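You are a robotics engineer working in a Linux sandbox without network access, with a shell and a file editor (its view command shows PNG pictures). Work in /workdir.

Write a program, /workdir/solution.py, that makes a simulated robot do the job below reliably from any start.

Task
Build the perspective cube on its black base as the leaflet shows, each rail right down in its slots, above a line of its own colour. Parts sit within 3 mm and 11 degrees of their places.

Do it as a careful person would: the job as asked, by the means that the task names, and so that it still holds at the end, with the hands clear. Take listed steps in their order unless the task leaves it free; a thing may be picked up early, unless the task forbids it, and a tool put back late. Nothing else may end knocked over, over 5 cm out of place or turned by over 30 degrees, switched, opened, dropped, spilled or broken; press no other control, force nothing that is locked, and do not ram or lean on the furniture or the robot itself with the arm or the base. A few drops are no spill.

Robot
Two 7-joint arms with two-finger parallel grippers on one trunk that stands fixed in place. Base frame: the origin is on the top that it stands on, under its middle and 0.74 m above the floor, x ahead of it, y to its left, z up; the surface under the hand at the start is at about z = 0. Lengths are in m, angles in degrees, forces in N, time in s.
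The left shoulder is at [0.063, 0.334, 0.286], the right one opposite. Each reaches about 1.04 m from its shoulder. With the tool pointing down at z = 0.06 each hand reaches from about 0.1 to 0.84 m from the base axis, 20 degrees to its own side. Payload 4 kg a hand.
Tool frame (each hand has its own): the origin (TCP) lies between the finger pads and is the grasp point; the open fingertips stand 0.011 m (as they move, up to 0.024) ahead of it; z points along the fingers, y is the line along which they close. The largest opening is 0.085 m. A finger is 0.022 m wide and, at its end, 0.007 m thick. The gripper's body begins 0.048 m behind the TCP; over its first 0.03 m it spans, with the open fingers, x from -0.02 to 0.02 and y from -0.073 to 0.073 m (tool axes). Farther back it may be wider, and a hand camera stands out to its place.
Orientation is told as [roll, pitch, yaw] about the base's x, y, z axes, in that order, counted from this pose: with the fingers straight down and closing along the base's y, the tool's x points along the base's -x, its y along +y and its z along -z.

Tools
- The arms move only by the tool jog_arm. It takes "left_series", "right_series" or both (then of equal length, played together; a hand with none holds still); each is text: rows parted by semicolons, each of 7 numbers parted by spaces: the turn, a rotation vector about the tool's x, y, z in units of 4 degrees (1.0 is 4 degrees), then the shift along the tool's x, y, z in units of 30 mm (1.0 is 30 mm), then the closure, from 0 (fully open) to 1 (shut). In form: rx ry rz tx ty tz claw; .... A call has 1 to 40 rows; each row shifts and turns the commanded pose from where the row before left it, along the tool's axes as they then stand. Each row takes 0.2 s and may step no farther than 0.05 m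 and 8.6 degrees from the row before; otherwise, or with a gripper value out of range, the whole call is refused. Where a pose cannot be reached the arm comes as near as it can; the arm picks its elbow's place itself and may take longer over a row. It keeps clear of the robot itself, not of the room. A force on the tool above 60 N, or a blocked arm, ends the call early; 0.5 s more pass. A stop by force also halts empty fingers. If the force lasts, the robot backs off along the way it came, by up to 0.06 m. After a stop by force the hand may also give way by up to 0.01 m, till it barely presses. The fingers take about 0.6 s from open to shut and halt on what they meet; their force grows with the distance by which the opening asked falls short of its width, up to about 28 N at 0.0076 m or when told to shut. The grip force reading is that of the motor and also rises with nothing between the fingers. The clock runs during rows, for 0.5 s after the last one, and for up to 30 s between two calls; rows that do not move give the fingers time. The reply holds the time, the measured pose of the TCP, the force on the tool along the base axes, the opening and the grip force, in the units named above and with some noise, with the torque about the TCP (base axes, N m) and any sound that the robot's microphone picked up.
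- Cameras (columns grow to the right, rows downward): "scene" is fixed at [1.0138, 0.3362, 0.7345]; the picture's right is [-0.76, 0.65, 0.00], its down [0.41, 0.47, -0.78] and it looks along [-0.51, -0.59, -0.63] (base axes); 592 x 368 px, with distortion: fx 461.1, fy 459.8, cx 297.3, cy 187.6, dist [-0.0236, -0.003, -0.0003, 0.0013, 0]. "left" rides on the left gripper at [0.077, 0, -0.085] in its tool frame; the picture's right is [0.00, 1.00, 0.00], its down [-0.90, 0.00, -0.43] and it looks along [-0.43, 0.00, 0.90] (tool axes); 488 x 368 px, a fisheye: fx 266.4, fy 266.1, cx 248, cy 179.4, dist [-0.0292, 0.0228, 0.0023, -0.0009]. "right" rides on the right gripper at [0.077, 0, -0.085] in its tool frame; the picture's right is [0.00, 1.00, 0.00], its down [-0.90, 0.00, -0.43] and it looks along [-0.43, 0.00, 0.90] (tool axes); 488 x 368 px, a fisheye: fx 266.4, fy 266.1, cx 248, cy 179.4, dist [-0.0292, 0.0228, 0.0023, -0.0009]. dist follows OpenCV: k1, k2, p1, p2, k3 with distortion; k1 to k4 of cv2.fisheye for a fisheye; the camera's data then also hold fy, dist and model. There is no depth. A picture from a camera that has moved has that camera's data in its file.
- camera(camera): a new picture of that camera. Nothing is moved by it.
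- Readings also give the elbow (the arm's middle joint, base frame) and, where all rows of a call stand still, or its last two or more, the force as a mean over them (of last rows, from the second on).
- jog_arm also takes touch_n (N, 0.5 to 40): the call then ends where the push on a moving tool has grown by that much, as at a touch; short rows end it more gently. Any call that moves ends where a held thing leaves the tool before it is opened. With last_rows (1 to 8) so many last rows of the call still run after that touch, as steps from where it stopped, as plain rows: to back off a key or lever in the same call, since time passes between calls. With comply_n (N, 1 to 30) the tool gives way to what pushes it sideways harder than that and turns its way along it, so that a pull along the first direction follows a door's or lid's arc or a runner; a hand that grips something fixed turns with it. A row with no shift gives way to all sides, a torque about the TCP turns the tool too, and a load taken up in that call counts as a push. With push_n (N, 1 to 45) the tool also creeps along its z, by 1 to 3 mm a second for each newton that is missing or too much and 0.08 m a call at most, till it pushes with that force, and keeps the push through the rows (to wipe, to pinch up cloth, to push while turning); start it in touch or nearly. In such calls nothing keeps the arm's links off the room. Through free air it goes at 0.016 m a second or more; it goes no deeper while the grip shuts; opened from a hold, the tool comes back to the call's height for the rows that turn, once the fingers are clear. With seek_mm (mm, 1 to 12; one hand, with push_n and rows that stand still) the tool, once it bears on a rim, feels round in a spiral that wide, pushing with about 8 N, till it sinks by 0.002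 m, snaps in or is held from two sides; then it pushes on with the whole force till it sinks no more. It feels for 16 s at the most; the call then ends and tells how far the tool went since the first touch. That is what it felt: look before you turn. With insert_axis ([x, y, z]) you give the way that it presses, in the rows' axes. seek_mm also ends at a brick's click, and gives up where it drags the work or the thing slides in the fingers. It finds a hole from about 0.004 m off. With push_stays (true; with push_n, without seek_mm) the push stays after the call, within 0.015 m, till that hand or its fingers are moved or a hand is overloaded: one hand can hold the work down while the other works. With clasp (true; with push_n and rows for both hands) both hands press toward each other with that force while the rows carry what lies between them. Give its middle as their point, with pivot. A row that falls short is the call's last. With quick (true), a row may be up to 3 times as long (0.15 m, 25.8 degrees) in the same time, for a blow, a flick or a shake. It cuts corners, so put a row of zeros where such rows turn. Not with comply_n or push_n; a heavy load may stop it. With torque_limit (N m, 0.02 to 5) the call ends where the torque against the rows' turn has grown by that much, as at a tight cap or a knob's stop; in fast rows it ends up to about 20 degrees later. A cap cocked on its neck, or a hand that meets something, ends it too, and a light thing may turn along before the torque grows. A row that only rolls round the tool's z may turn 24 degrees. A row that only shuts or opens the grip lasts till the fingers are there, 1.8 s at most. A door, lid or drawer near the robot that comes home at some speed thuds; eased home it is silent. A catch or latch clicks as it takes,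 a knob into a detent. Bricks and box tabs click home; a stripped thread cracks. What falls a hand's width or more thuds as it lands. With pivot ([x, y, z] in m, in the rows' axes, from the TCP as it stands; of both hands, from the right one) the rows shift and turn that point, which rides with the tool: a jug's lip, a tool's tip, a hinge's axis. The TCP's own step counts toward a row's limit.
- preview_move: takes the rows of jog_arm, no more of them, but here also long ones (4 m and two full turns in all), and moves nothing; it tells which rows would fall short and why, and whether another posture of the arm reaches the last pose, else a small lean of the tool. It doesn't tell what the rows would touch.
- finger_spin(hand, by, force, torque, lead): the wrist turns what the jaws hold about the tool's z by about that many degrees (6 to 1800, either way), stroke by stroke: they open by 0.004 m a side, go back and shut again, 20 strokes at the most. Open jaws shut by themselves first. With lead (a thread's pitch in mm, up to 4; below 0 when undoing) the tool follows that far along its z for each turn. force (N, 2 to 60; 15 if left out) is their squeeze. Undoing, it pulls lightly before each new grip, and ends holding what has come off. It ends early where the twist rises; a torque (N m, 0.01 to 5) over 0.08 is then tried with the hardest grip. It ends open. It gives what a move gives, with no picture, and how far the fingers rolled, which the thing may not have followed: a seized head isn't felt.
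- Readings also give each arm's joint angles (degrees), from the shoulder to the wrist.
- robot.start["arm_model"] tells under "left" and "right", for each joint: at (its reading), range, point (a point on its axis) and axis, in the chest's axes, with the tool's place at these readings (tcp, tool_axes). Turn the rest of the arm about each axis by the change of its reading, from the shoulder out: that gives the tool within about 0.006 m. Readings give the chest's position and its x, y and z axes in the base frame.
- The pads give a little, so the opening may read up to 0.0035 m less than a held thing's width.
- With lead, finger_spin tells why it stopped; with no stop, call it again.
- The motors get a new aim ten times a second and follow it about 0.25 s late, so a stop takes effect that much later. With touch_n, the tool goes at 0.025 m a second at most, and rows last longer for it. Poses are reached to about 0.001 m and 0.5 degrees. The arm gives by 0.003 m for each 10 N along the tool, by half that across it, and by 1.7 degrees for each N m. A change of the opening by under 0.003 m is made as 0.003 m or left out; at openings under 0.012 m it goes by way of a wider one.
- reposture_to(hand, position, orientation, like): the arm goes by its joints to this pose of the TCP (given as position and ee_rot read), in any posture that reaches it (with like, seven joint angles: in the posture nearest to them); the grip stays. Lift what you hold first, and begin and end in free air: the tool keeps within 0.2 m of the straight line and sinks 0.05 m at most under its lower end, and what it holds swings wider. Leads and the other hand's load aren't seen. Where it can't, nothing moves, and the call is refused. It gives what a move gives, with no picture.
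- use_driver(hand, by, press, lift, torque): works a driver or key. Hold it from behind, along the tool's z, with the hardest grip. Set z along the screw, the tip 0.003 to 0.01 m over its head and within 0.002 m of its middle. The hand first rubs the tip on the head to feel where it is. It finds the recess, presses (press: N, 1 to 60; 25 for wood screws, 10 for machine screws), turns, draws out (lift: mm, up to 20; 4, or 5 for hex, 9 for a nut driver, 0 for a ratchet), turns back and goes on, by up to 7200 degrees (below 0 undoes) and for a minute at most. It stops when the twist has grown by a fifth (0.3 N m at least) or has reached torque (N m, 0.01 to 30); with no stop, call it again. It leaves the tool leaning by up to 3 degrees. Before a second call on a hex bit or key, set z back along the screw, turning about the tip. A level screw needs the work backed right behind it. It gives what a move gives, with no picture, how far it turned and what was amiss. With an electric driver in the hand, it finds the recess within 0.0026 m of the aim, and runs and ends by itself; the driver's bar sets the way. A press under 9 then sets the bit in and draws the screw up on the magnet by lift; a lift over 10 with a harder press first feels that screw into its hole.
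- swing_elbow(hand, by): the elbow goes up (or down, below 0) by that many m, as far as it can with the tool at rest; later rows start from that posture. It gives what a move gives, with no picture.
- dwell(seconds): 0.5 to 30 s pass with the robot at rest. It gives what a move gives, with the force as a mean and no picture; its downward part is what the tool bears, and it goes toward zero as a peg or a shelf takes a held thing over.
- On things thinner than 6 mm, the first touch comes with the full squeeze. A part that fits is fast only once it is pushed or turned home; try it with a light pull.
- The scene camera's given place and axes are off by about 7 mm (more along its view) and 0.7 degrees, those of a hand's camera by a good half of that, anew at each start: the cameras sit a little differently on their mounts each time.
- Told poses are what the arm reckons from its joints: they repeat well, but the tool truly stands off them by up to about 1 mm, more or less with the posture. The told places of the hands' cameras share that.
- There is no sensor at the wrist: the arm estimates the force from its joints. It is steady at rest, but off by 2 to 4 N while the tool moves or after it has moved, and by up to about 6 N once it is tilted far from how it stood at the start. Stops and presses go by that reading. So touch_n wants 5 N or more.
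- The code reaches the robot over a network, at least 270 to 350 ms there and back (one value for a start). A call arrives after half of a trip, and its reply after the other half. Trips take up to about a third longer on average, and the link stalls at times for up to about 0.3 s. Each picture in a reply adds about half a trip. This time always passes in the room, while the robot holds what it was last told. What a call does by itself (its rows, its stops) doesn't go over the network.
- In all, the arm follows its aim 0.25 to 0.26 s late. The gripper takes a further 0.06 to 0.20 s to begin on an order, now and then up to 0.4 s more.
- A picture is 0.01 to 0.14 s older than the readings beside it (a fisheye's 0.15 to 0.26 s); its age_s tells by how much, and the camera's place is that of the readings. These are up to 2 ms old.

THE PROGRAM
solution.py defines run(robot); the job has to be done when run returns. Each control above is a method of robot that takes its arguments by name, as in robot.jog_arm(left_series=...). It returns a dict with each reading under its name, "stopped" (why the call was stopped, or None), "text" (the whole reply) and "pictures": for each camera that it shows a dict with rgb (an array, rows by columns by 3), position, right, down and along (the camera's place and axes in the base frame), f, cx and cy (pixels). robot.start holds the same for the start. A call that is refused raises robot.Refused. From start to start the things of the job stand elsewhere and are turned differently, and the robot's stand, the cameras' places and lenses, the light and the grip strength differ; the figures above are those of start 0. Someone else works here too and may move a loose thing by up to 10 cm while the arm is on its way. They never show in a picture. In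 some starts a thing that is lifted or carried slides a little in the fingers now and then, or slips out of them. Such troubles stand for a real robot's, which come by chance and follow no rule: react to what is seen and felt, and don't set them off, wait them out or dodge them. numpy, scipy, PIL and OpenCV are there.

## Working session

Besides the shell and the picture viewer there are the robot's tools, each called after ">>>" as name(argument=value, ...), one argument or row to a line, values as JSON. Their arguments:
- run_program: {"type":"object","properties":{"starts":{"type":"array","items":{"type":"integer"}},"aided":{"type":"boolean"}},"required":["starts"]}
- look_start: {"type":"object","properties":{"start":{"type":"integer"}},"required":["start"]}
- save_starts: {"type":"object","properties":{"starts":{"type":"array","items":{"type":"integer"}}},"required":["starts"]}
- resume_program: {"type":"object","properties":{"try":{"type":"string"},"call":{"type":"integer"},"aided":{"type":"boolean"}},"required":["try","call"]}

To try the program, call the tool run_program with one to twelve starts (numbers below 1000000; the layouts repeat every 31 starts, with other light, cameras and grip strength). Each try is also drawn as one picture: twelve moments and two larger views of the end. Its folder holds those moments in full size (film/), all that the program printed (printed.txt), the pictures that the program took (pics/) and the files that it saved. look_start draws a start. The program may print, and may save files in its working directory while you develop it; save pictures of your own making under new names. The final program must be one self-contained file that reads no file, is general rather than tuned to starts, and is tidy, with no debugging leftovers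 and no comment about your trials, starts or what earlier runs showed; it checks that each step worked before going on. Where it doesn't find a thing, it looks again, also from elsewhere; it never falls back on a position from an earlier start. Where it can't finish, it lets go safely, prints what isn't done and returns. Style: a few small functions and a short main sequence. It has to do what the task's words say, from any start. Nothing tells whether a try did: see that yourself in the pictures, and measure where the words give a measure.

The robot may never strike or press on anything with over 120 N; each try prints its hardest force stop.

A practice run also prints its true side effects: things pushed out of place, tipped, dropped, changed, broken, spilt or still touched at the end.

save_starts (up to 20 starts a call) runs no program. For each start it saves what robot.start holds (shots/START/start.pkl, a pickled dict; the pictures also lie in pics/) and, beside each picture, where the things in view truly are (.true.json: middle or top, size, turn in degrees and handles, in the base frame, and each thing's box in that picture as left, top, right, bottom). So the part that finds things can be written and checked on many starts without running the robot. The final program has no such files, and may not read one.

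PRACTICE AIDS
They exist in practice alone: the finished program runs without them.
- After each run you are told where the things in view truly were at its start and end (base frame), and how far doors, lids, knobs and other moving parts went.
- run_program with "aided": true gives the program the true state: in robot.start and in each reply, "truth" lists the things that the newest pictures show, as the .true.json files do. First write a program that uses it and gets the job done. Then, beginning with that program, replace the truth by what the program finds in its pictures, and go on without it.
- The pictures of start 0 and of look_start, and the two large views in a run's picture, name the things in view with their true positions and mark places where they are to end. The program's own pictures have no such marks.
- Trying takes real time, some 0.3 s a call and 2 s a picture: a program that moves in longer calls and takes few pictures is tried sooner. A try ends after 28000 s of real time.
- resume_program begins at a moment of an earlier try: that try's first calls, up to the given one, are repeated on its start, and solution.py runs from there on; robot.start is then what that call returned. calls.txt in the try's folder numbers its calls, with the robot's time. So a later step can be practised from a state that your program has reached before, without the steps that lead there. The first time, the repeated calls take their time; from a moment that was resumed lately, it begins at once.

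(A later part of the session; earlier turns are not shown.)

```bash
cd /workdir; cat > vis0.py <<'EOF'
import numpy as np, cv2, pickle
from scipy.spatial.transform import Rotation as Rot
from scipy.optimize import least_squares
from scipy.ndimage import map_coordinates
R0=np.diag([-1.,1,-1])
def pose(p=(0,0,0),R=np.eye(3)):
    T=np.eye(4); T[:3,:3]=R; T[:3,3]=p; return T
def inv(T): return np.linalg.inv(T)
def twist(v): return pose(v[:3],Rot.from_rotvec(v[3:6]).as_matrix())
def ap(T,P): return np.asarray(P)@T[:3,:3].T+T[:3,3]
def campose(pic):
    R=Rot.from_matrix(np.array([pic['right'],pic['down'],pic['along']]).T).as_matrix(); return pose(pic['position'],R)
def toolpose(r,side='right'):
    return pose(r[side+'_position'],Rot.from_euler('xyz',r[side+'_ee_rot'],degrees=True).as_matrix()@R0)
def proj(pic,Q,intr=np.zeros(5)):
    r=np.hypot(Q[...,0],Q[...,1])+1e-12; t=np.arctan2(r,Q[...,2]); k=np.array(pic['dist'],float); t2=t*t
    td=t*(1+t2*(k[0]+intr[4]+t2*(k[1]+t2*(k[2]+t2*k[3]))))/r
    return np.stack([pic['cx']+intr[2]+(pic['f']+intr[0])*td*Q[...,0],pic['cy']+intr[3]+(pic['fy']+intr[1])*td*Q[...,1]],-1)
def samp(img,uv):
    return np.stack([map_coordinates(img[...,c],[uv[...,1],uv[...,0]],order=1,mode='nearest') for c in range(img.shape[2])],-1)
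def fingermask(uv):
    u=np.abs(uv[...,0]-248); v=uv[...,1]
    return ((v>222)&(u>75)&(u<125+(v-222)*1.5))|(v>335)
EOF
cat > cal0.py <<'EOF'
from vis0 import *
import sys
log=pickle.load(open('runs/004_start0/log.pkl','rb'))
st=log[0][1]
M0=inv(toolpose(st))@campose(st['pictures']['right'])
print(np.round(M0,4))
print(np.round(np.mean([inv(toolpose(r['reading']))@campose(r['pictures']['right']) for n,r in log[1:] if n=='claw'],0),5))
pics=[r['pictures']['right'] for n,r in log[1:] if n=='cal']
tools=[campose(p)@inv(M0) for p in pics]
def model(S,w):
    P=[];D=[];K=[]
    s=np.linspace(-.42,.42,36)
    for ax in (0,1):
        for i in range(6):
            o=(i/5-.5)*S
            for k,dw in ([(0,0)] if 0<i<5 else [(1,-w/2),(-1,w/2)]):
                for t in s:
                    if min(abs(t-np.array([-.3,-.1,.1,.3])))<0.02: continue
                    p=[0,0,0];p[ax]=o+dw;p[1-ax]=t*S;d=[0,0,0];d[ax]=1
                    P.append(p);D.append(d);K.append(k)
    return np.array(P),np.array(D,float),np.array(K)
def unpack(x):
    return M0@twist(x[:6]), pose(x[6:9],Rot.from_rotvec([x[9],x[10],x[11]]).as_matrix()), x[12],x[13], x[14:19]
x=np.r_[np.zeros(6),0.425,-0.267,0.021,0,0,0,0.17,0.007,np.zeros(5)]
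free_intr=int(sys.argv[1]); pv=int(sys.argv[2])
x=np.r_[x,np.zeros(3*len(pics))]
for it,rng in enumerate([9,6,4,2.5,2.5]):
    M,B,S,w,I=unpack(x); P,D,K=model(S,w); obs=[]
    for j,(pic,T) in enumerate(zip(pics,tools)):
        T=pose(x[19+3*j:22+3*j])@T
        C=inv(T@M)@B; uv=proj(pic,ap(C,P),I); tn=proj(pic,ap(C,P+1e-3*D[:,[1,0,2]]),I)-uv; nn=proj(pic,ap(C,P+1e-3*D),I)-uv
        n=np.stack([-tn[:,1],tn[:,0]],1); n/=np.linalg.norm(n,axis=1)[:,None]; n*=np.sign((n*nn).sum(1))[:,None]
        ok=(uv[:,0]>8)&(uv[:,0]<480)&(uv[:,1]>8)&(uv[:,1]<360)&~fingermask(uv)
        o=np.arange(-rng,rng+.01,.25); img=cv2.GaussianBlur(pic['rgb'].astype(np.float32),(0,0),.6).mean(2,keepdims=True)
        f=lambda d: samp(img,uv[:,None]+(o+d)[None,:,None]*n[:,None])[...,0]
        resp=np.where(K[:,None]==0,f(0)-(f(1.5)+f(-1.5))/2,(f(.75)-f(-.75))*K[:,None])
        b=resp[:,1:-1].argmax(1)+1; r=np.arange(len(b)); a0,a1,a2=resp[r,b-1],resp[r,b],resp[r,b+1]
        d=o[b]+.25*np.clip((a0-a2)/(2*(a0-2*a1+a2)-1e-9),-1,1); ok&=a1>4
        obs.append((ok,uv+d[:,None]*n,n))
    def res(x,pr=True):
        M,B,S,w,I=unpack(x); P,D,K=model(S,w); out=[]
        for j,(pic,T,(ok,q,n)) in enumerate(zip(pics,tools,obs)):
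            T=pose(x[19+3*j:22+3*j])@T
            out.append(((proj(pic,ap(inv(T@M)@B,P[ok]),I)-q[ok])*n[ok]).sum(1))
        if not pr: return out
        return np.concatenate(out+[x[14:19]*(0.01 if free_intr else 1e3),x[19:]*(1e3 if pv else 1e6)])
    x=least_squares(res,x,loss='soft_l1',f_scale=.5,x_scale='jac',max_nfev=15).x
    r=res(x,False); print(it,'rms',np.round([np.sqrt(np.mean(a**2)) for a in r],2))
M,B,S,w,I=unpack(x)
print('mount',np.round(M[:3,3]*1e3,2),np.round(np.degrees(x[3:6]),2),'base',np.round(x[6:9]*1e3,2),np.round(np.degrees(x[9:12]),2),S,w,np.round(I,3))
print(np.round(x[19:].reshape(-1,3)*1e3,2).T)
pickle.dump((M0,M,B,S,w),open('cal0.pkl','wb'))
EOF
python3 cal0.py 1 0; python3 cal0.py 0 0;  python3 cal0.py 1 1; python3 cal0.py 0 1
```

```text
[[ 1.000e-04 -9.026e-01 -4.306e-01  7.640e-02]
 [ 1.000e+00  5.000e-04 -8.000e-04  5.000e-04]
 [ 9.000e-04 -4.306e-01  9.026e-01 -8.490e-02]
 [ 0.000e+00  0.000e+00  0.000e+00  1.000e+00]]
[[ 1.3000e-04 -9.0258e-01 -4.3053e-01  7.6410e-02]
 [ 1.0000e+00  5.0000e-05  2.0000e-04  1.3000e-04]
 [-1.5000e-04 -4.3053e-01  9.0258e-01 -8.5110e-02]
 [ 0.0000e+00  0.0000e+00  0.0000e+00  1.0000e+00]]
0 rms [2.33 2.3  2.38 2.4  2.4  2.34 2.1  2.84 2.83 3.24 2.84 2.83 2.8 ]
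1 rms [2.03 2.09 2.03 2.04 2.09 2.   1.96 2.09 1.63 2.09 1.56 2.17 2.22]
2 rms [1.46 1.42 1.44 1.35 1.37 1.45 1.48 1.62 1.35 1.71 1.3  1.69 1.81]
3 rms [1.03 1.02 1.01 0.96 0.97 1.04 1.15 1.25 0.84 1.13 0.92 1.22 1.25]
4 rms [1.01 1.   1.01 0.97 0.97 1.   1.1  1.21 0.89 1.15 0.89 1.18 1.15]
mount [ 82.5    1.73 -88.73] [-0.23 -0.36 -0.27] base [ 424.47 -267.34   26.8 ] [-0.15  0.14  0.37] 0.16892696377293684 0.006926224747252962 [ 2.594e+00  2.793e+00 -7.580e-01  6.800e-02  2.000e-03]
[[-0.  0. -0. -0. -0. -0. -0.  0. -0. -0. -0.  0.  0.]
 [-0.  0. -0.  0.  0. -0.  0.  0. -0. -0.  0. -0. -0.]
 [-0. -0.  0.  0. -0.  0. -0. -0.  0.  0.  0. -0. -0.]]
[[ 1.000e-04 -9.026e-01 -4.306e-01  7.640e-02]
 [ 1.000e+00  5.000e-04 -8.000e-04  5.000e-04]
 [ 9.000e-04 -4.306e-01  9.026e-01 -8.490e-02]
 [ 0.000e+00  0.000e+00  0.000e+00  1.000e+00]]
[[ 1.3000e-04 -9.0258e-01 -4.3053e-01  7.6410e-02]
 [ 1.0000e+00  5.0000e-05  2.0000e-04  1.3000e-04]
 [-1.5000e-04 -4.3053e-01  9.0258e-01 -8.5110e-02]
 [ 0.0000e+00  0.0000e+00  0.0000e+00  1.0000e+00]]
0 rms [2.35 2.31 2.4  2.43 2.41 2.36 2.12 2.95 2.91 3.22 2.93 2.94 2.92]
1 rms [2.07 2.1  2.03 1.99 2.09 2.01 2.   2.08 1.65 2.09 1.63 2.18 2.28]
2 rms [1.46 1.4  1.46 1.34 1.37 1.45 1.49 1.62 1.34 1.64 1.28 1.68 1.82]
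3 rms [1.03 1.   1.01 0.96 0.98 1.02 1.11 1.23 0.87 1.15 0.9  1.19 1.19]
4 rms [1.01 1.   1.02 0.97 0.96 1.01 1.1  1.19 0.89 1.18 0.89 1.18 1.12]
mount [ 82.37   1.76 -88.6 ] [-0.3  -0.19 -0.35] base [ 424.45 -267.35   27.04] [-0.14  0.11  0.46] 0.17061122673272416 0.0070170673175500905 [-0.  0. -0. -0.  0.]
[[-0.  0. -0. -0. -0. -0. -0.  0. -0. -0. -0.  0.  0.]
 [-0.  0. -0.  0.  0. -0.  0.  0.  0. -0.  0. -0. -0.]
 [-0. -0.  0.  0. -0.  0. -0. -0.  0.  0.  0. -0. -0.]]
[[ 1.000e-04 -9.026e-01 -4.306e-01  7.640e-02]
 [ 1.000e+00  5.000e-04 -8.000e-04  5.000e-04]
 [ 9.000e-04 -4.306e-01  9.026e-01 -8.490e-02]
 [ 0.000e+00  0.000e+00  0.000e+00  1.000e+00]]
[[ 1.3000e-04 -9.0258e-01 -4.3053e-01  7.6410e-02]
 [ 1.0000e+00  5.0000e-05  2.0000e-04  1.3000e-04]
 [-1.5000e-04 -4.3053e-01  9.0258e-01 -8.5110e-02]
 [ 0.0000e+00  0.0000e+00  0.0000e+00  1.0000e+00]]
0 rms [2.32 2.29 2.4  2.33 2.39 2.3  2.1  2.69 2.7  2.86 2.65 2.76 2.93]
1 rms [2.05 2.05 2.08 2.18 2.08 1.88 1.96 2.21 1.52 1.81 1.34 2.18 2.28]
2 rms [1.45 1.44 1.35 1.08 1.32 1.46 1.44 1.54 1.36 1.5  1.23 1.59 1.77]
3 rms [0.99 1.05 0.97 0.86 0.96 0.94 1.1  1.21 0.83 1.16 1.03 1.28 1.2 ]
4 rms [0.95 1.03 0.96 0.86 0.95 0.97 1.08 1.19 0.91 1.14 1.05 1.21 1.16]
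mount [ 83.38   3.1  -88.45] [-0.02 -0.36 -0.37] base [ 424.44 -267.4    27.03] [-0.27  0.21  0.4 ] 0.16835536382271263 0.006807829392239852 [ 1.705  4.187  0.549 -1.703  0.011]
[[ 0.42 -0.03 -0.45 -1.17  0.09  0.69 -0.24  0.12  0.2  -0.98 -1.01  0.7
   0.72]
 [-0.77 -0.07 -0.46 -0.19  0.06  0.53  0.34  0.14  0.1   0.13  0.71 -0.28
  -0.24]
 [ 1.09  0.3  -0.62 -2.21 -0.74  2.11 -0.12  0.65  0.75 -1.46 -1.03  0.99
  -0.14]]
[[ 1.000e-04 -9.026e-01 -4.306e-01  7.640e-02]
 [ 1.000e+00  5.000e-04 -8.000e-04  5.000e-04]
 [ 9.000e-04 -4.306e-01  9.026e-01 -8.490e-02]
 [ 0.000e+00  0.000e+00  0.000e+00  1.000e+00]]
[[ 1.3000e-04 -9.0258e-01 -4.3053e-01  7.6410e-02]
 [ 1.0000e+00  5.0000e-05  2.0000e-04  1.3000e-04]
 [-1.5000e-04 -4.3053e-01  9.0258e-01 -8.5110e-02]
 [ 0.0000e+00  0.0000e+00  0.0000e+00  1.0000e+00]]
0 rms [2.33 2.29 2.39 2.34 2.39 2.32 2.11 2.79 2.74 2.92 2.64 2.8  2.88]
1 rms [2.08 2.05 2.07 2.14 2.09 1.99 2.03 2.25 1.52 1.79 1.35 2.23 2.26]
2 rms [1.45 1.44 1.36 1.21 1.35 1.47 1.44 1.59 1.3  1.58 1.23 1.69 1.82]
3 rms [1.02 1.05 0.98 0.94 0.97 0.97 1.09 1.2  0.86 1.16 1.01 1.21 1.16]
4 rms [1.   1.02 0.95 0.91 0.96 0.96 1.05 1.19 0.93 1.16 1.03 1.18 1.13]
mount [ 81.6    2.88 -90.78] [-0.05 -0.4  -0.43] base [ 424.45 -267.39   28.09] [-0.32  0.06  0.49] 0.17105416946354676 0.007032343169899733 [-0.     0.    -0.    -0.     0.006]
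[[-0.2   0.09 -0.42 -0.64  0.03  0.26 -0.2  -0.01  0.53  0.14 -0.67  0.53
   0.36]
 [ 0.04  0.14 -0.33 -0.1   0.03 -0.09 -0.04  0.3   0.35  0.1   0.45 -0.44
  -0.49]
 [-0.35  0.21 -0.15 -0.3  -0.18  1.67  0.3   0.04  1.14 -0.42 -0.68  0.24
  -0.07]]
```

```bash
cd /workdir; cat > t1.py <<'EOF'
from vis0 import *
log=pickle.load(open('runs/004_start0/log.pkl','rb'))
M0,M,B,S,w=pickle.load(open('cal0.pkl','rb'))
pics=[r['pictures']['right'] for n,r in log[1:] if n=='cal']
out=[]
g=np.arange(-140,140,.5)*1e-3; X,Y=np.meshgrid(g,g); P=np.stack([X,Y,0*X],-1)
for j in (0,9,7):
    p=pics[j]; T=campose(p)@inv(M0)@M
    uv=proj(p,ap(inv(T)@B,P)).astype(np.float32)
    im=cv2.remap(p['rgb'],uv[...,0],uv[...,1],cv2.INTER_CUBIC); out.append(im)
    from scipy.signal import find_peaks
    for ax in (0,1):
        a=im.astype(float).mean(2); pr=a[260:300].mean(0) if ax else a[:,260:300].mean(1)
        print(j,ax,np.round(g[find_peaks(pr,prominence=8)[0]]*1e3,1), np.round((g[find_peaks(np.abs(np.diff(pr)),prominence=4)[0]]+.00025)*1e3,1))
cv2.imwrite('v/a.png',np.hstack(out)[...,::-1])
EOF
python3 t1.py
```

```text
0 0 [-87.5 -51.5 -17.   17.   52.   83.5] [-125.2  -89.8  -82.2  -52.8  -50.2  -17.8  -16.2   16.2   18.3   50.8
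   53.2   81.8   89.2  125.2]
0 1 [-121.   -85.   -51.   -17.5   17.5   53.    76.    81.5  119. ] [-123.2 -115.2  -86.3  -84.2  -52.2  -50.2  -18.2  -16.8   16.2   18.8
   47.2   55.2   74.8   76.8   80.2   82.8   90.8]
9 0 [-88.5 -51.5 -17.   17.   51.5  88.5] [-125.2  -89.8  -82.2  -52.2  -50.8  -17.8  -16.8   16.2   17.8   50.8
   52.3   81.8   89.8  125.2]
9 1 [-118.   -86.   -52.   -17.5   16.5   53.5   75.5   81.5  118.5] [-124.2 -116.2  -86.8  -85.2  -52.8  -50.8  -17.8  -16.2   15.8   17.8
   47.2   55.2   74.8   76.8   80.8   82.8   91.2  119.3]
7 0 [-127.   -88.5  -83.5  -51.5  -17.    17.    51.5   83.   103.5] [-124.2  -89.8  -82.2  -52.2  -50.8  -17.8  -16.8   16.2   17.2   50.8
   51.8   81.8   89.8  104.3]
7 1 [-122.5  -85.5  -51.   -17.    18.    54.5   76.5   82.   115.5  131.5] [-124.2 -116.8  -86.3  -84.8  -52.2  -50.8  -17.8  -16.2   17.2   18.3
   47.8   55.8   75.2   77.2   81.2   83.2   91.8]
```

View /workdir/v/a.png

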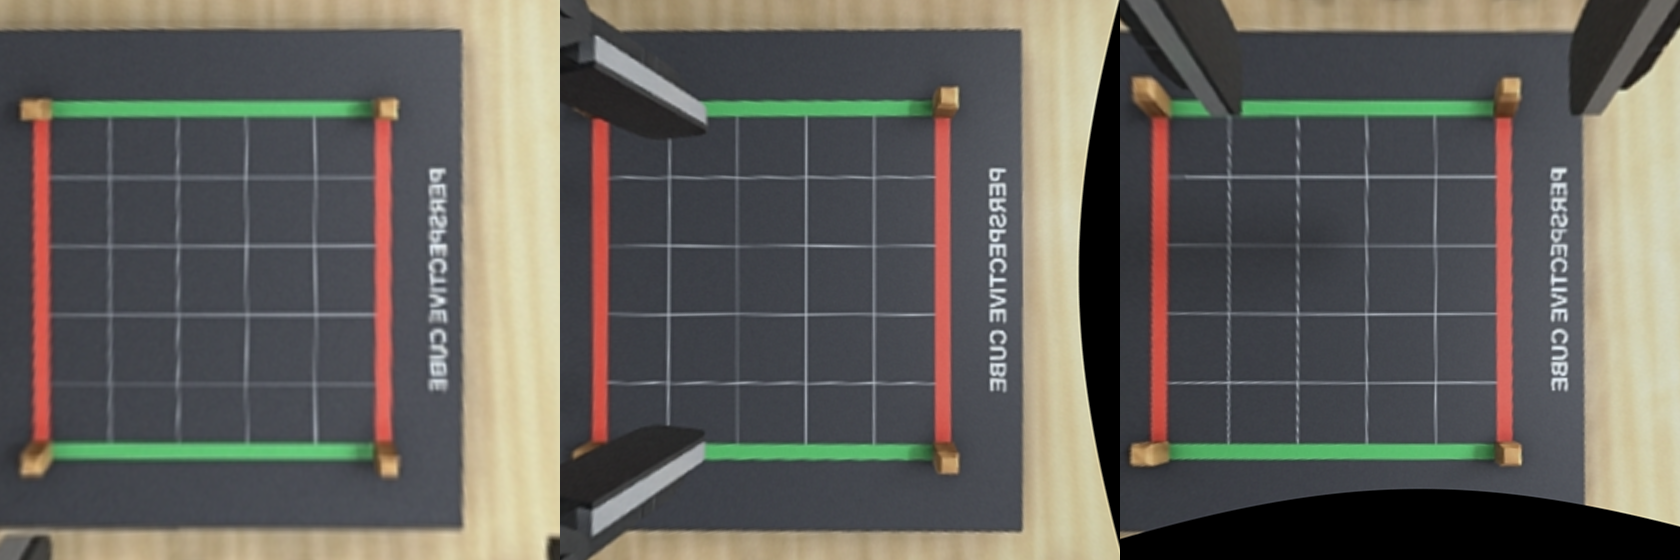

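```bash
cd /workdir; sed -i 's/0.425,-0.267,0.021/0.39,-0.267,0.025/; s/^print(np.round(M0,4))//; s/^print(np.round(np.mean.*//; s/; print(it,/\n    if it==4: print(it,/' cal0.py; python3 cal0.py 1 0; python3 cal0.py 0 0;  python3 cal0.py 1 1; python3 cal0.py 0 1
```

```text
4 rms [0.24 0.23 0.23 0.23 0.2  0.29 0.22 0.32 0.17 0.27 0.18 0.25 0.22]
mount [ 82.05   1.78 -87.94] [-0.51 -0.32 -0.23] base [ 390.76 -267.54   26.89] [-0.08 -0.08  0.31] 0.16915042109176684 0.00762130728519926 [ 1.564  1.495 -0.417  1.325  0.003]
[[-0.  0. -0. -0.  0. -0. -0.  0. -0. -0. -0.  0.  0.]
 [-0.  0. -0.  0.  0. -0.  0.  0.  0. -0.  0. -0. -0.]
 [-0. -0.  0. -0. -0.  0. -0. -0.  0.  0.  0.  0. -0.]]
4 rms [0.24 0.23 0.23 0.23 0.19 0.29 0.23 0.32 0.17 0.28 0.19 0.25 0.22]
mount [ 82.04   1.8  -87.64] [-0.29 -0.23 -0.24] base [ 390.56 -267.55   27.  ] [-0.08  0.01  0.33] 0.17002620067749316 0.007670047372073426 [ 0.    -0.    -0.     0.     0.001]
[[-0.  0. -0. -0.  0. -0. -0.  0. -0. -0. -0.  0.  0.]
 [-0.  0. -0.  0.  0. -0.  0.  0.  0. -0.  0. -0. -0.]
 [-0. -0.  0. -0. -0.  0. -0. -0.  0.  0.  0. -0. -0.]]
4 rms [0.21 0.12 0.14 0.23 0.13 0.24 0.16 0.22 0.13 0.22 0.14 0.22 0.15]
mount [ 81.47   2.87 -88.74] [-0.33 -0.64  0.35] base [ 390.6  -267.07   27.33] [-0.13 -0.09 -0.34] 0.16973231627306168 0.007644313038865643 [ 0.835  0.579 -0.358  1.037  0.005]
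[[-0.23  0.1  -0.37 -0.15  0.27 -0.02 -0.06 -0.13 -0.1   0.13  0.03  0.29
   0.24]
 [ 0.01  0.42 -0.32 -0.12 -0.05 -0.31  0.11  0.31  0.22  0.09  0.16 -0.25
  -0.23]
 [-0.1   0.07  0.06  0.07 -0.23  0.15 -0.01 -0.31  0.37 -0.    0.03  0.11
  -0.21]]
4 rms [0.21 0.12 0.14 0.23 0.14 0.24 0.16 0.22 0.13 0.23 0.15 0.23 0.16]
mount [ 81.91   2.92 -88.03] [-0.25 -0.57  0.35] base [ 390.53 -267.09   27.22] [-0.12  0.   -0.33] 0.17011880052418077 0.007669694471251983 [ 0.    -0.    -0.     0.     0.001]
[[-0.23  0.07 -0.32 -0.05  0.32 -0.   -0.12 -0.13 -0.12 -0.04  0.03  0.32
   0.34]
 [-0.08  0.36 -0.35 -0.13 -0.04 -0.24  0.17  0.18  0.19  0.09  0.17 -0.14
  -0.17]
 [-0.16  0.12  0.1   0.04 -0.19  0.08 -0.08 -0.31  0.38  0.05  0.05  0.12
  -0.2 ]]
```

```bash
cd /workdir; python3 - <<'EOF'
import pickle,cv2,numpy as np
log=pickle.load(open('runs/004_start0/log.pkl','rb'))
ims=[r['pictures']['right']['rgb'][...,::-1] for n,r in log[1:] if n in('survey','post','rail')]
cv2.imwrite('v/a.png',np.vstack([np.hstack(ims[k:k+4]) for k in (0,4,8)]))
for i,im in enumerate(ims): cv2.imwrite(f'v/p{i}.png',im)
EOF
```

```text
(no output)
```

View /workdir/v/a.png

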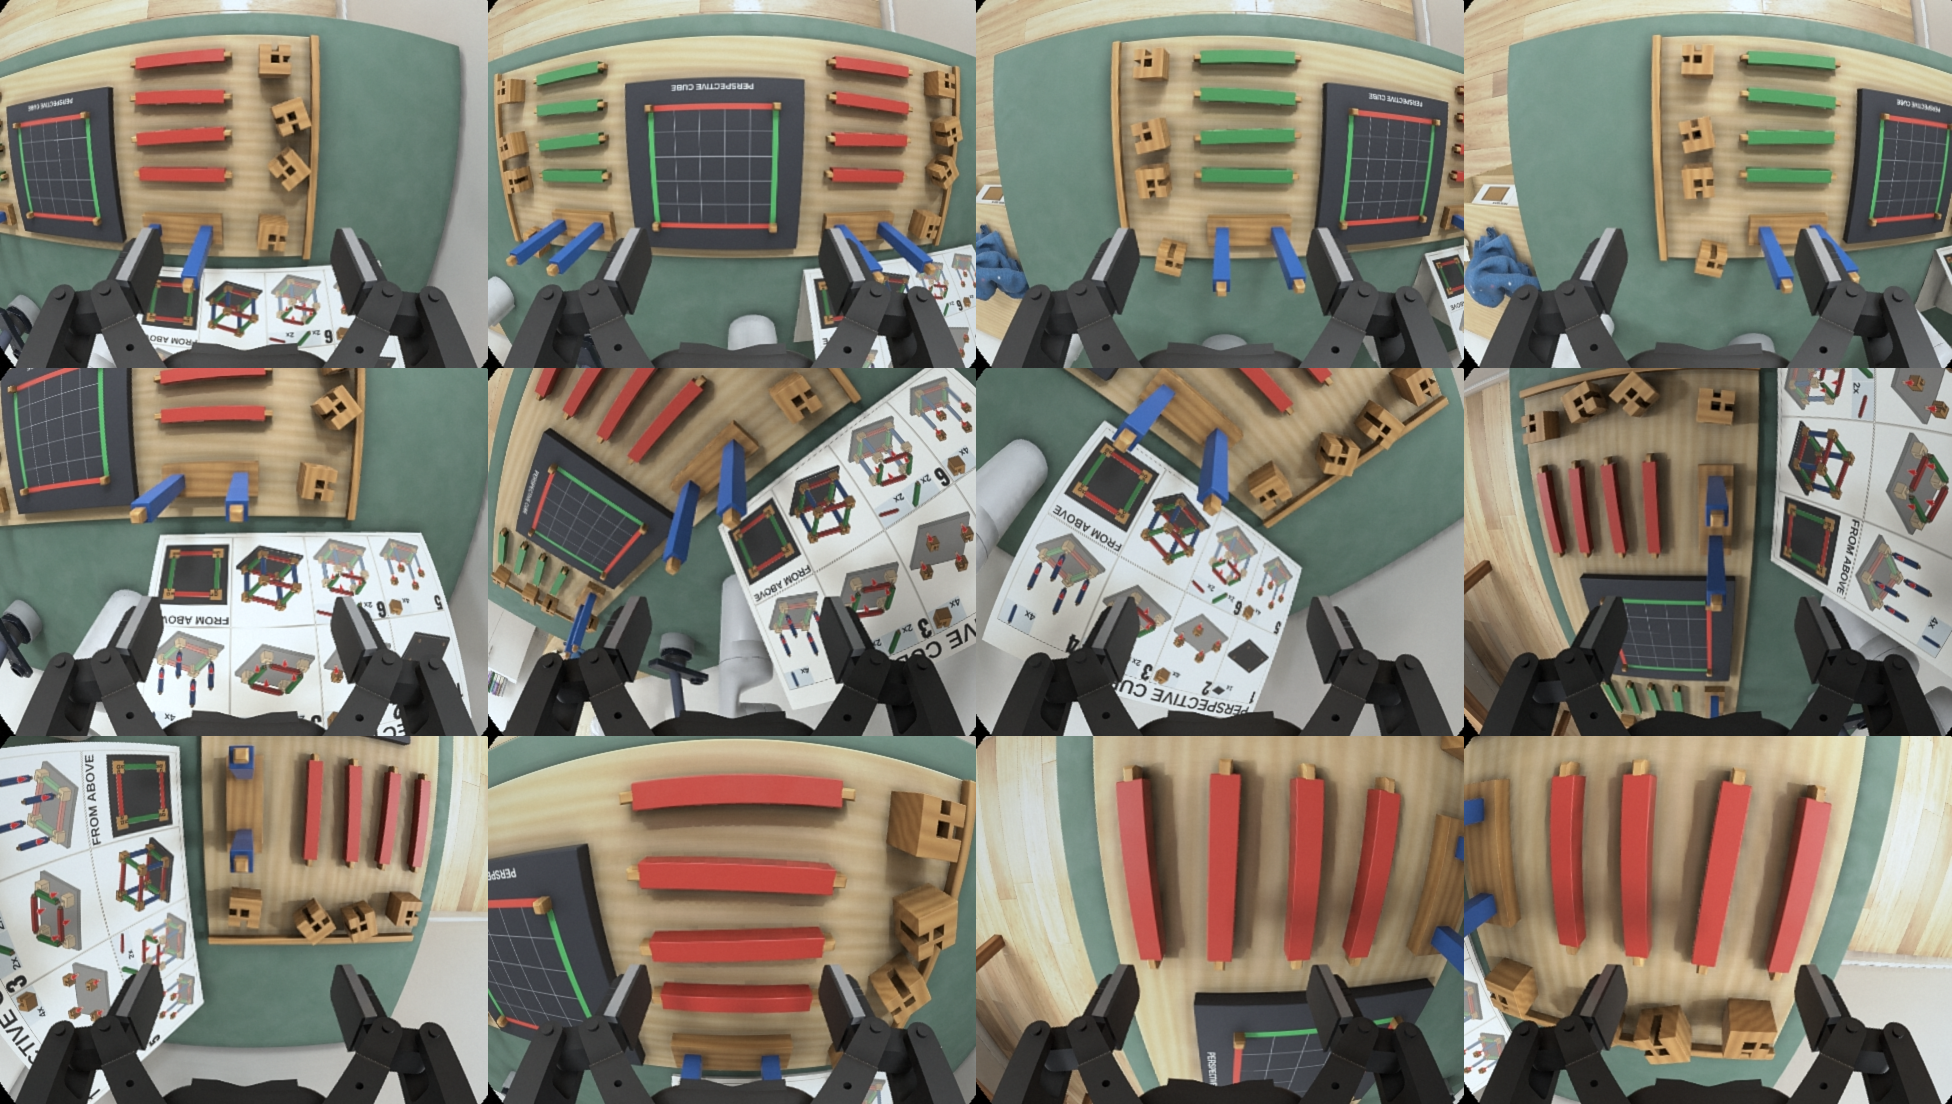

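```bash
cd /workdir; python3 - <<'EOF'
import cv2,numpy as np
def z(f,c,s,r=None):
    im=cv2.imread(f)[c[1]:c[3],c[0]:c[2]]
    if r is not None: im=cv2.rotate(im,r)
    return cv2.resize(im,None,fx=s,fy=s,interpolation=cv2.INTER_CUBIC)
a=z('v/p4.png',(130,160,470,350),4,cv2.ROTATE_180)
b=[z('v/p6.png',(200,90,268,158),5),z('v/p8.png',(205,0,273,68),5),z('v/p10.png',(215,10,283,78),5),z('runs/003_start0/pics/007_right.png',(190,5,258,73),5)]
c=[z('runs/003_start0/pics/018_right.png',(325,80,393,148),5),z('runs/003_start0/pics/015_right.png',(315,170,383,238),5),z('runs/003_start0/pics/007_right.png',(60,150,128,218),5),z('runs/003_start0/pics/007_right.png',(200,275,268,343),5)]
cv2.imwrite('v/a.png',np.vstack([a,np.hstack(b),np.hstack(c)]))
EOF
```

```text
(no output)
```

View /workdir/v/a.png

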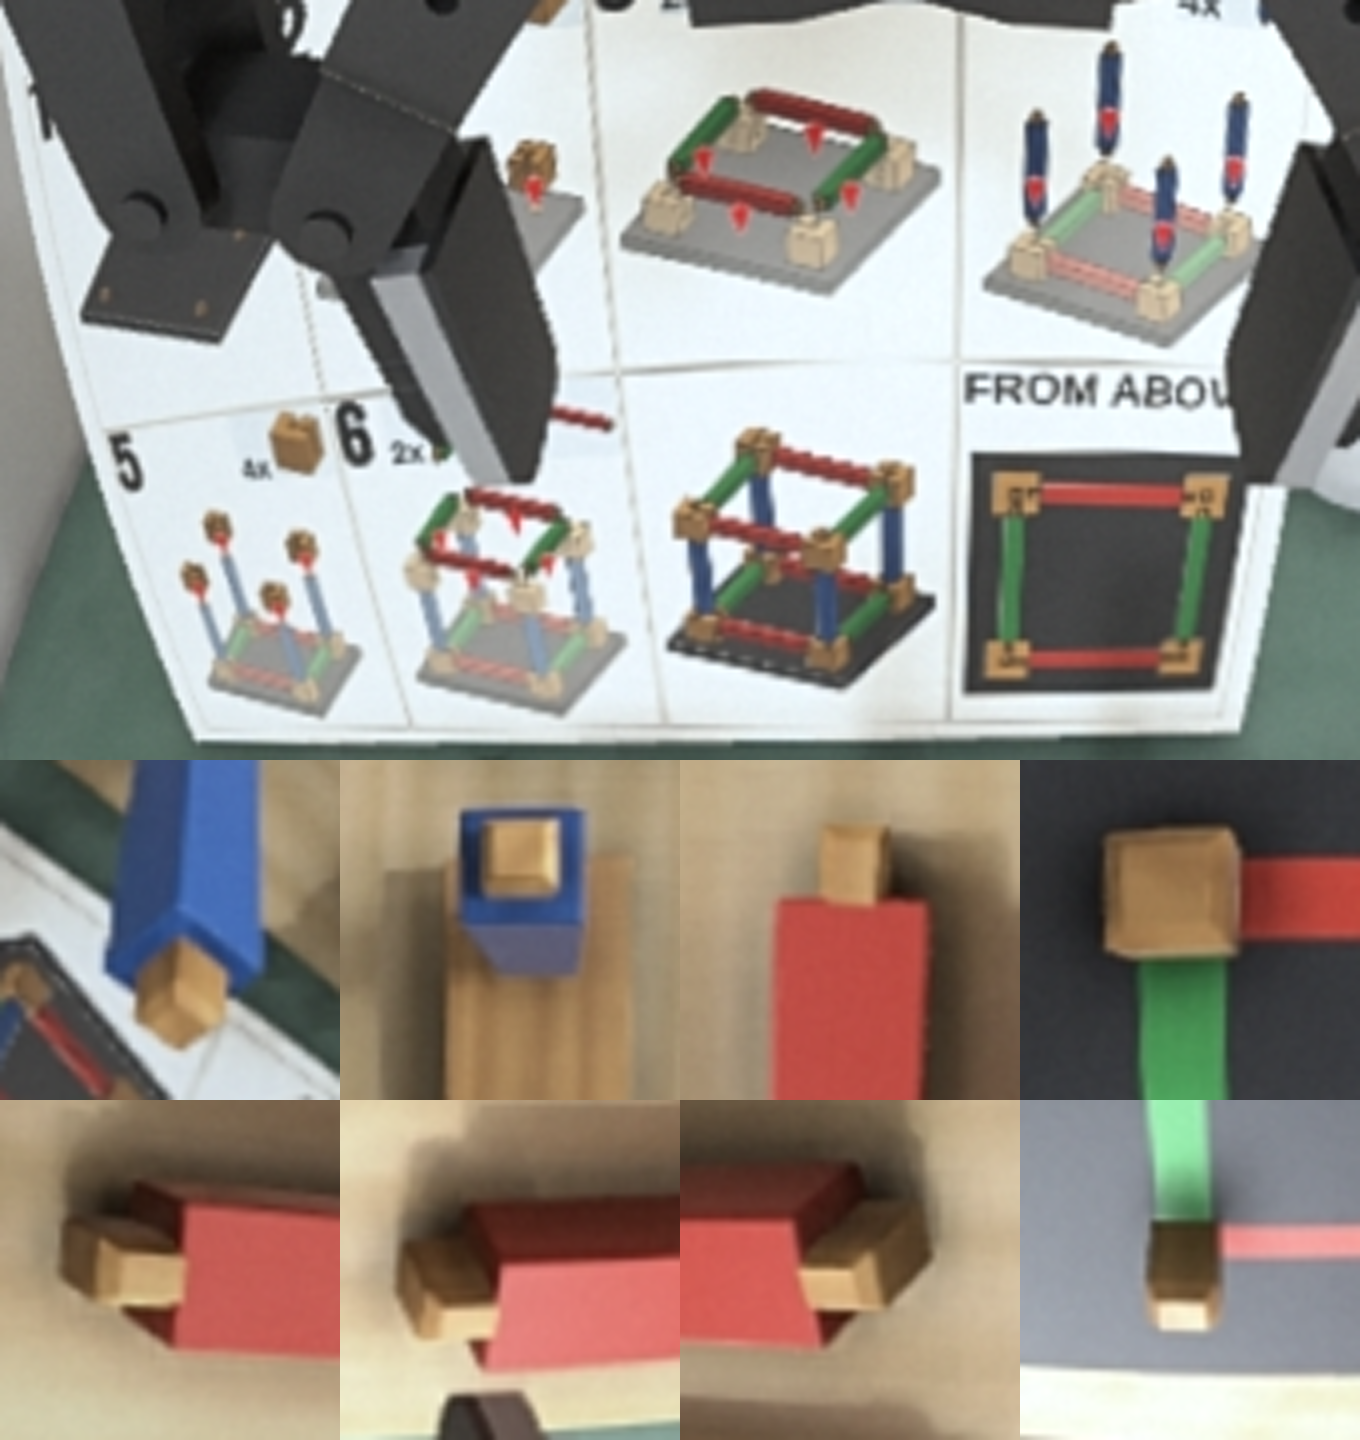

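```bash
cd /workdir; cat > dims.py <<'EOF'
from vis0 import *
import sys
M0,M,B,S,w=pickle.load(open('cal0.pkl','rb'))
GAM=float(sys.argv[1])
def loop(P): return [(P[i],P[(i+1)%len(P)]) for i in range(len(P))]
def sq(h,z,g=None):
    g=h if g is None else g
    return [(h,g,z),(-h,g,z),(-h,-g,z),(h,-g,z)]
def join(a,b): return list(zip(a,b))
def hidden(P,eye,half,c=(0,0,0)):
    d=eye-P; d[np.abs(d)<1e-9]=1e-9
    t1=(np.array(c)-half-P)/d; t2=(np.array(c)+half-P)/d
    lo=np.minimum(t1,t2).max(1); hi=np.maximum(t1,t2).min(1)
    return (hi>np.maximum(lo,0))&(lo<1)
def block(d):
    h,hole,sw,sd,sz=d
    top=[(h,-h,h),(h,-sw,h),(sd,-sw,h),(sd,sw,h),(h,sw,h),(h,h,h),(sw,h,h),(sw,sd,h),(-sw,sd,h),(-sw,h,h),(-h,h,h),(-h,-h,h)]
    E=loop(top)+loop(sq(hole,h))+loop(sq(h,-h))+join(sq(h,h),sq(h,-h))
    E+=loop([(h,-sw,h),(h,-sw,sz),(h,sw,sz),(h,sw,h)])[:3]+loop([(-sw,h,h),(-sw,h,sz),(sw,h,sz),(sw,h,h)])[:3]
    return np.array(E),[((0,0,0),np.full(3,h-.3))]
def rail(d):
    L,h,tl,tw,th=d
    E=loop(sq(L,h,h))+loop(sq(L,-h,h))+join(sq(L,h,h),sq(L,-h,h))
    for s in (1,-1): E+=loop([(s*L,tw,th),(s*tl,tw,th),(s*tl,-tw,th),(s*L,-tw,th)])[:3]
    return np.array(E),[((0,0,0),np.array([L,h,h])-.3),((0,0,0),np.array([tl,tw,th])-.3)]
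def post(d):
    L,h,tw,t1,tc,t2=d
    E=loop(sq(h,0))+loop(sq(h,-L))+join(sq(h,0),sq(h,-L))+join(sq(tw,0),sq(tw,t1))+loop(sq(tw,0))+loop(sq(tc,t2))
    return np.array(E),[((0,0,-L/2),np.array([h,h,L/2])-.3),((0,0,0),np.array([tw,tw,t1])-.3)]
def peg(d):
    tw,t1,tc,t2=d
    E=join(sq(tw,0),sq(tw,t1))+loop(sq(tw,0))+loop(sq(tc,t2))+loop(sq(tw,t1))
    return np.array(E),[((0,0,0),np.array([tw,tw,t1])-.1)]
def fit(fn,d0,objs,pics,name,zfree=1e-3,rngs=(5,3,2,1.5,1.5),zoom=5,half=45):
    E,_=fn(d0); n=np.maximum(2,(np.linalg.norm(E[:,1]-E[:,0],axis=1)/2).astype(int))
    idx=np.repeat(np.arange(len(E)),n); fr=np.concatenate([(np.arange(k)+1)/(k+1) for k in n])[:,None]
    def pts(d):
        E,bx=fn(d); t=E[idx,1]-E[idx,0]; return E[idx,0]+fr*t,t/np.linalg.norm(t,axis=1)[:,None],bx
    nd=len(d0); x=np.r_[d0,np.zeros(4*len(objs)+3*len(pics))]
    def TT(x,k,j):
        v=x[nd+4*k:nd+4*k+4]; e=x[nd+4*len(objs)+3*j:][:3]
        return inv(pose(e*1e-3)@campose(pics[j])@inv(M0)@M)@objs[k]@twist(np.r_[v[:3]*1e-3,0,0,v[3]*.01])
    for rng in rngs:
        P,T,bx=pts(x[:nd]); obs=[]
        for j,pic in enumerate(pics):
            img=cv2.GaussianBlur((pic['rgb'].astype(np.float32)/255)**GAM*255,(0,0),.5)
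            for k in range(len(objs)):
                C=TT(x,k,j); uv=proj(pic,ap(C,P*1e-3)); tn=proj(pic,ap(C,(P+T)*1e-3))-uv
                nn=np.stack([-tn[:,1],tn[:,0]],1); nn/=np.linalg.norm(nn,axis=1)[:,None]
                ok=(uv[:,0]>8)&(uv[:,0]<480)&(uv[:,1]>8)&(uv[:,1]<360)&~fingermask(uv)
                for c,hf in bx: ok&=~hidden(P,inv(C)[:3,3]*1e3,hf,c)
                o=np.arange(-rng,rng+.01,.25); f=lambda d: samp(img,uv[:,None]+(o+d)[None,:,None]*nn[:,None])
                resp=np.linalg.norm(f(.6)-f(-.6),axis=2)
                b=resp.argmax(1); ok&=(b>0)&(b<len(o)-1); b=b.clip(1,len(o)-2); r=np.arange(len(b)); a0,a1,a2=resp[r,b-1],resp[r,b],resp[r,b+1]
                dd=o[b]+.25*np.clip((a0-a2)/(2*(a0-2*a1+a2)-1e-9),-1,1); ok&=a1>8
                if ok.sum()>15: obs.append((j,k,ok,uv+dd[:,None]*nn,nn))
        def res(x):
            P,_,_=pts(x[:nd])
            return np.concatenate([((proj(pics[j],ap(TT(x,k,j),P[ok]*1e-3))-q[ok])*nn[ok]).sum(1) for j,k,ok,q,nn in obs]+[x[nd+4*len(objs):]*2,(x[:nd]-d0)*.1,x[nd+2:nd+4*len(objs):4]*zfree])
        s=least_squares(res,x,loss='cauchy',f_scale=.5,max_nfev=10); x=s.x
    print(name,np.round(x[:nd],2),'med',np.median(np.abs(s.fun)).round(2))
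    for k in range(len(objs)): print('   ',np.round(objs[k][:3,3]*1e3+objs[k][:3,:3]@x[nd+4*k:nd+4*k+3],2),np.round(np.degrees(x[nd+4*k+3]*.01),2))
    tiles=[]
    P,_,_=pts(x[:nd])
    for j,k,ok,q,nn in obs[:12]:
        uv=proj(pics[j],ap(TT(x,k,j),P[ok]*1e-3)); c=uv.mean(0)-half
        A=np.array([[zoom,0,-c[0]*zoom],[0,zoom,-c[1]*zoom]],float); im=cv2.warpAffine(pics[j]['rgb'][...,::-1].copy(),A,(int(2*half*zoom),)*2,flags=cv2.INTER_CUBIC)
        for p in (uv-c)*zoom: cv2.circle(im,(int(round(p[0])),int(round(p[1]))),1,(255,255,0),-1)
        tiles.append(im)
    while len(tiles)%4: tiles.append(tiles[0]*0)
    cv2.imwrite(f'v/{name}.png',np.vstack([np.hstack(tiles[i:i+4]) for i in range(0,len(tiles),4)]))
Z=lambda a: Rot.from_euler('z',a,degrees=True).as_matrix()
l3=dict((n,r['pictures']['right']) for n,r in pickle.load(open('runs/003_start0/log.pkl','rb')))
l4=pickle.load(open('runs/004_start0/log.pkl','rb'))[1:]
g=lambda name:[r['pictures']['right'] for n,r in l4 if n==name]
fit(block,[20,6,4.5,10,-8],[pose((.535,-.632,.029),Z(-90)),pose((.461,-.653,.029),Z(112)),pose((.391,-.653,.029),Z(42))],[l3[k] for k in('block','block2','block3','rails2')]+g('rail')[:1],'block',zoom=3.5,half=60)
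fit(rail,[64,9,74,4,5],[pose((.49,-.502,.018),Z(-92)),pose((.435,-.502,.018),Z(-88))],[l3[k] for k in('rails','rails2')]+g('rail'),'rail',zoom=2,half=115)
fit(peg,[5.5,11,4,14],[B@pose((sx*.085,sy*.085,0)) for sx in(-1,1) for sy in(-1,1)],[l3['peg']]+g('cal')[7:],'peg',zfree=3,rngs=(2,1.5,1,1,1),zoom=8,half=22)
# triangulate post tops
def ray(pic,u,v):
    x=np.array([(u-pic['cx'])/pic['f'],(v-pic['cy'])/pic['fy']]); t=np.linalg.norm(x); t0=t
    for _ in range(8): t=t0/(1+pic['dist'][0]*t*t+pic['dist'][1]*t**4)
    C=campose(pic)@inv(M0)@M; return C[:3,3],C[:3,:3]@np.r_[np.sin(t)*x/t0,np.cos(t)]
def tri(rs):
    A=sum(np.eye(3)-np.outer(d,d) for o,d in rs); return np.linalg.solve(A,sum((np.eye(3)-np.outer(d,d))@o for o,d in rs))
P=g('post'); t=tri([ray(P[0],238,146),ray(P[2],237,136),ray(P[4],241,129),ray(P[3],253,151)]); print(t)
fit(post,[130,9,5.5,11,4,14],[pose(t-[0,0,.013]),pose(t+[0,.08,-.013])],P,'post',zoom=4,half=55)
EOF
python3 dims.py 2.2; python3 dims.py 1
```

```text
block [19.66  5.57  4.56  9.72 -8.09] med 0.22
    [ 534.28 -632.04   31.01] -0.38
    [ 460.9  -652.34   30.87] -0.52
    [ 391.58 -651.93   30.75] -0.04
rail [63.64  8.62 71.2   2.83  8.79] med 0.22
    [ 490.38 -502.34   19.22] -0.35
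    [ 435.7  -502.05   19.32] -0.37
peg [ 4.92 11.66  3.38 14.03] med 0.21
    [ 305.17 -351.81   27.29] 0.26
    [ 305.86 -181.86   27.01] -0.24
    [ 475.   -352.64   27.67] -0.03
    [ 476.   -182.75   27.21] 1.0
[ 0.29515435 -0.53836289  0.16380591]
post [130.69   8.72   4.86  11.01   4.83  11.42] med 0.19
    [ 295.07 -537.7   157.36] -0.26
    [ 295.77 -457.77  157.45] -0.23
block [19.67  5.4   4.42  9.87 -8.12] med 0.21
    [ 534.2  -632.06   30.98] -0.34
    [ 460.84 -652.36   30.94] -0.51
    [ 391.57 -651.91   31.  ] -0.0
rail [63.82  8.65 73.49  3.93  6.23] med 0.26
    [ 490.13 -502.35   18.8 ] -0.35
    [ 435.45 -502.02   18.88] -0.35
peg [ 5.01 11.51  3.51 13.95] med 0.2
    [ 305.09 -351.78   27.38] 0.21
    [ 305.57 -181.71   26.97] -0.06
    [ 475.04 -352.77   27.64] -0.46
    [ 476.07 -182.62   27.11] 0.39
[ 0.29515435 -0.53836289  0.16380591]
post [130.46   8.75   5.01  10.99   5.02  11.38] med 0.18
    [ 295.03 -537.62  157.33] -0.29
    [ 295.81 -457.8   157.84] -0.91
```

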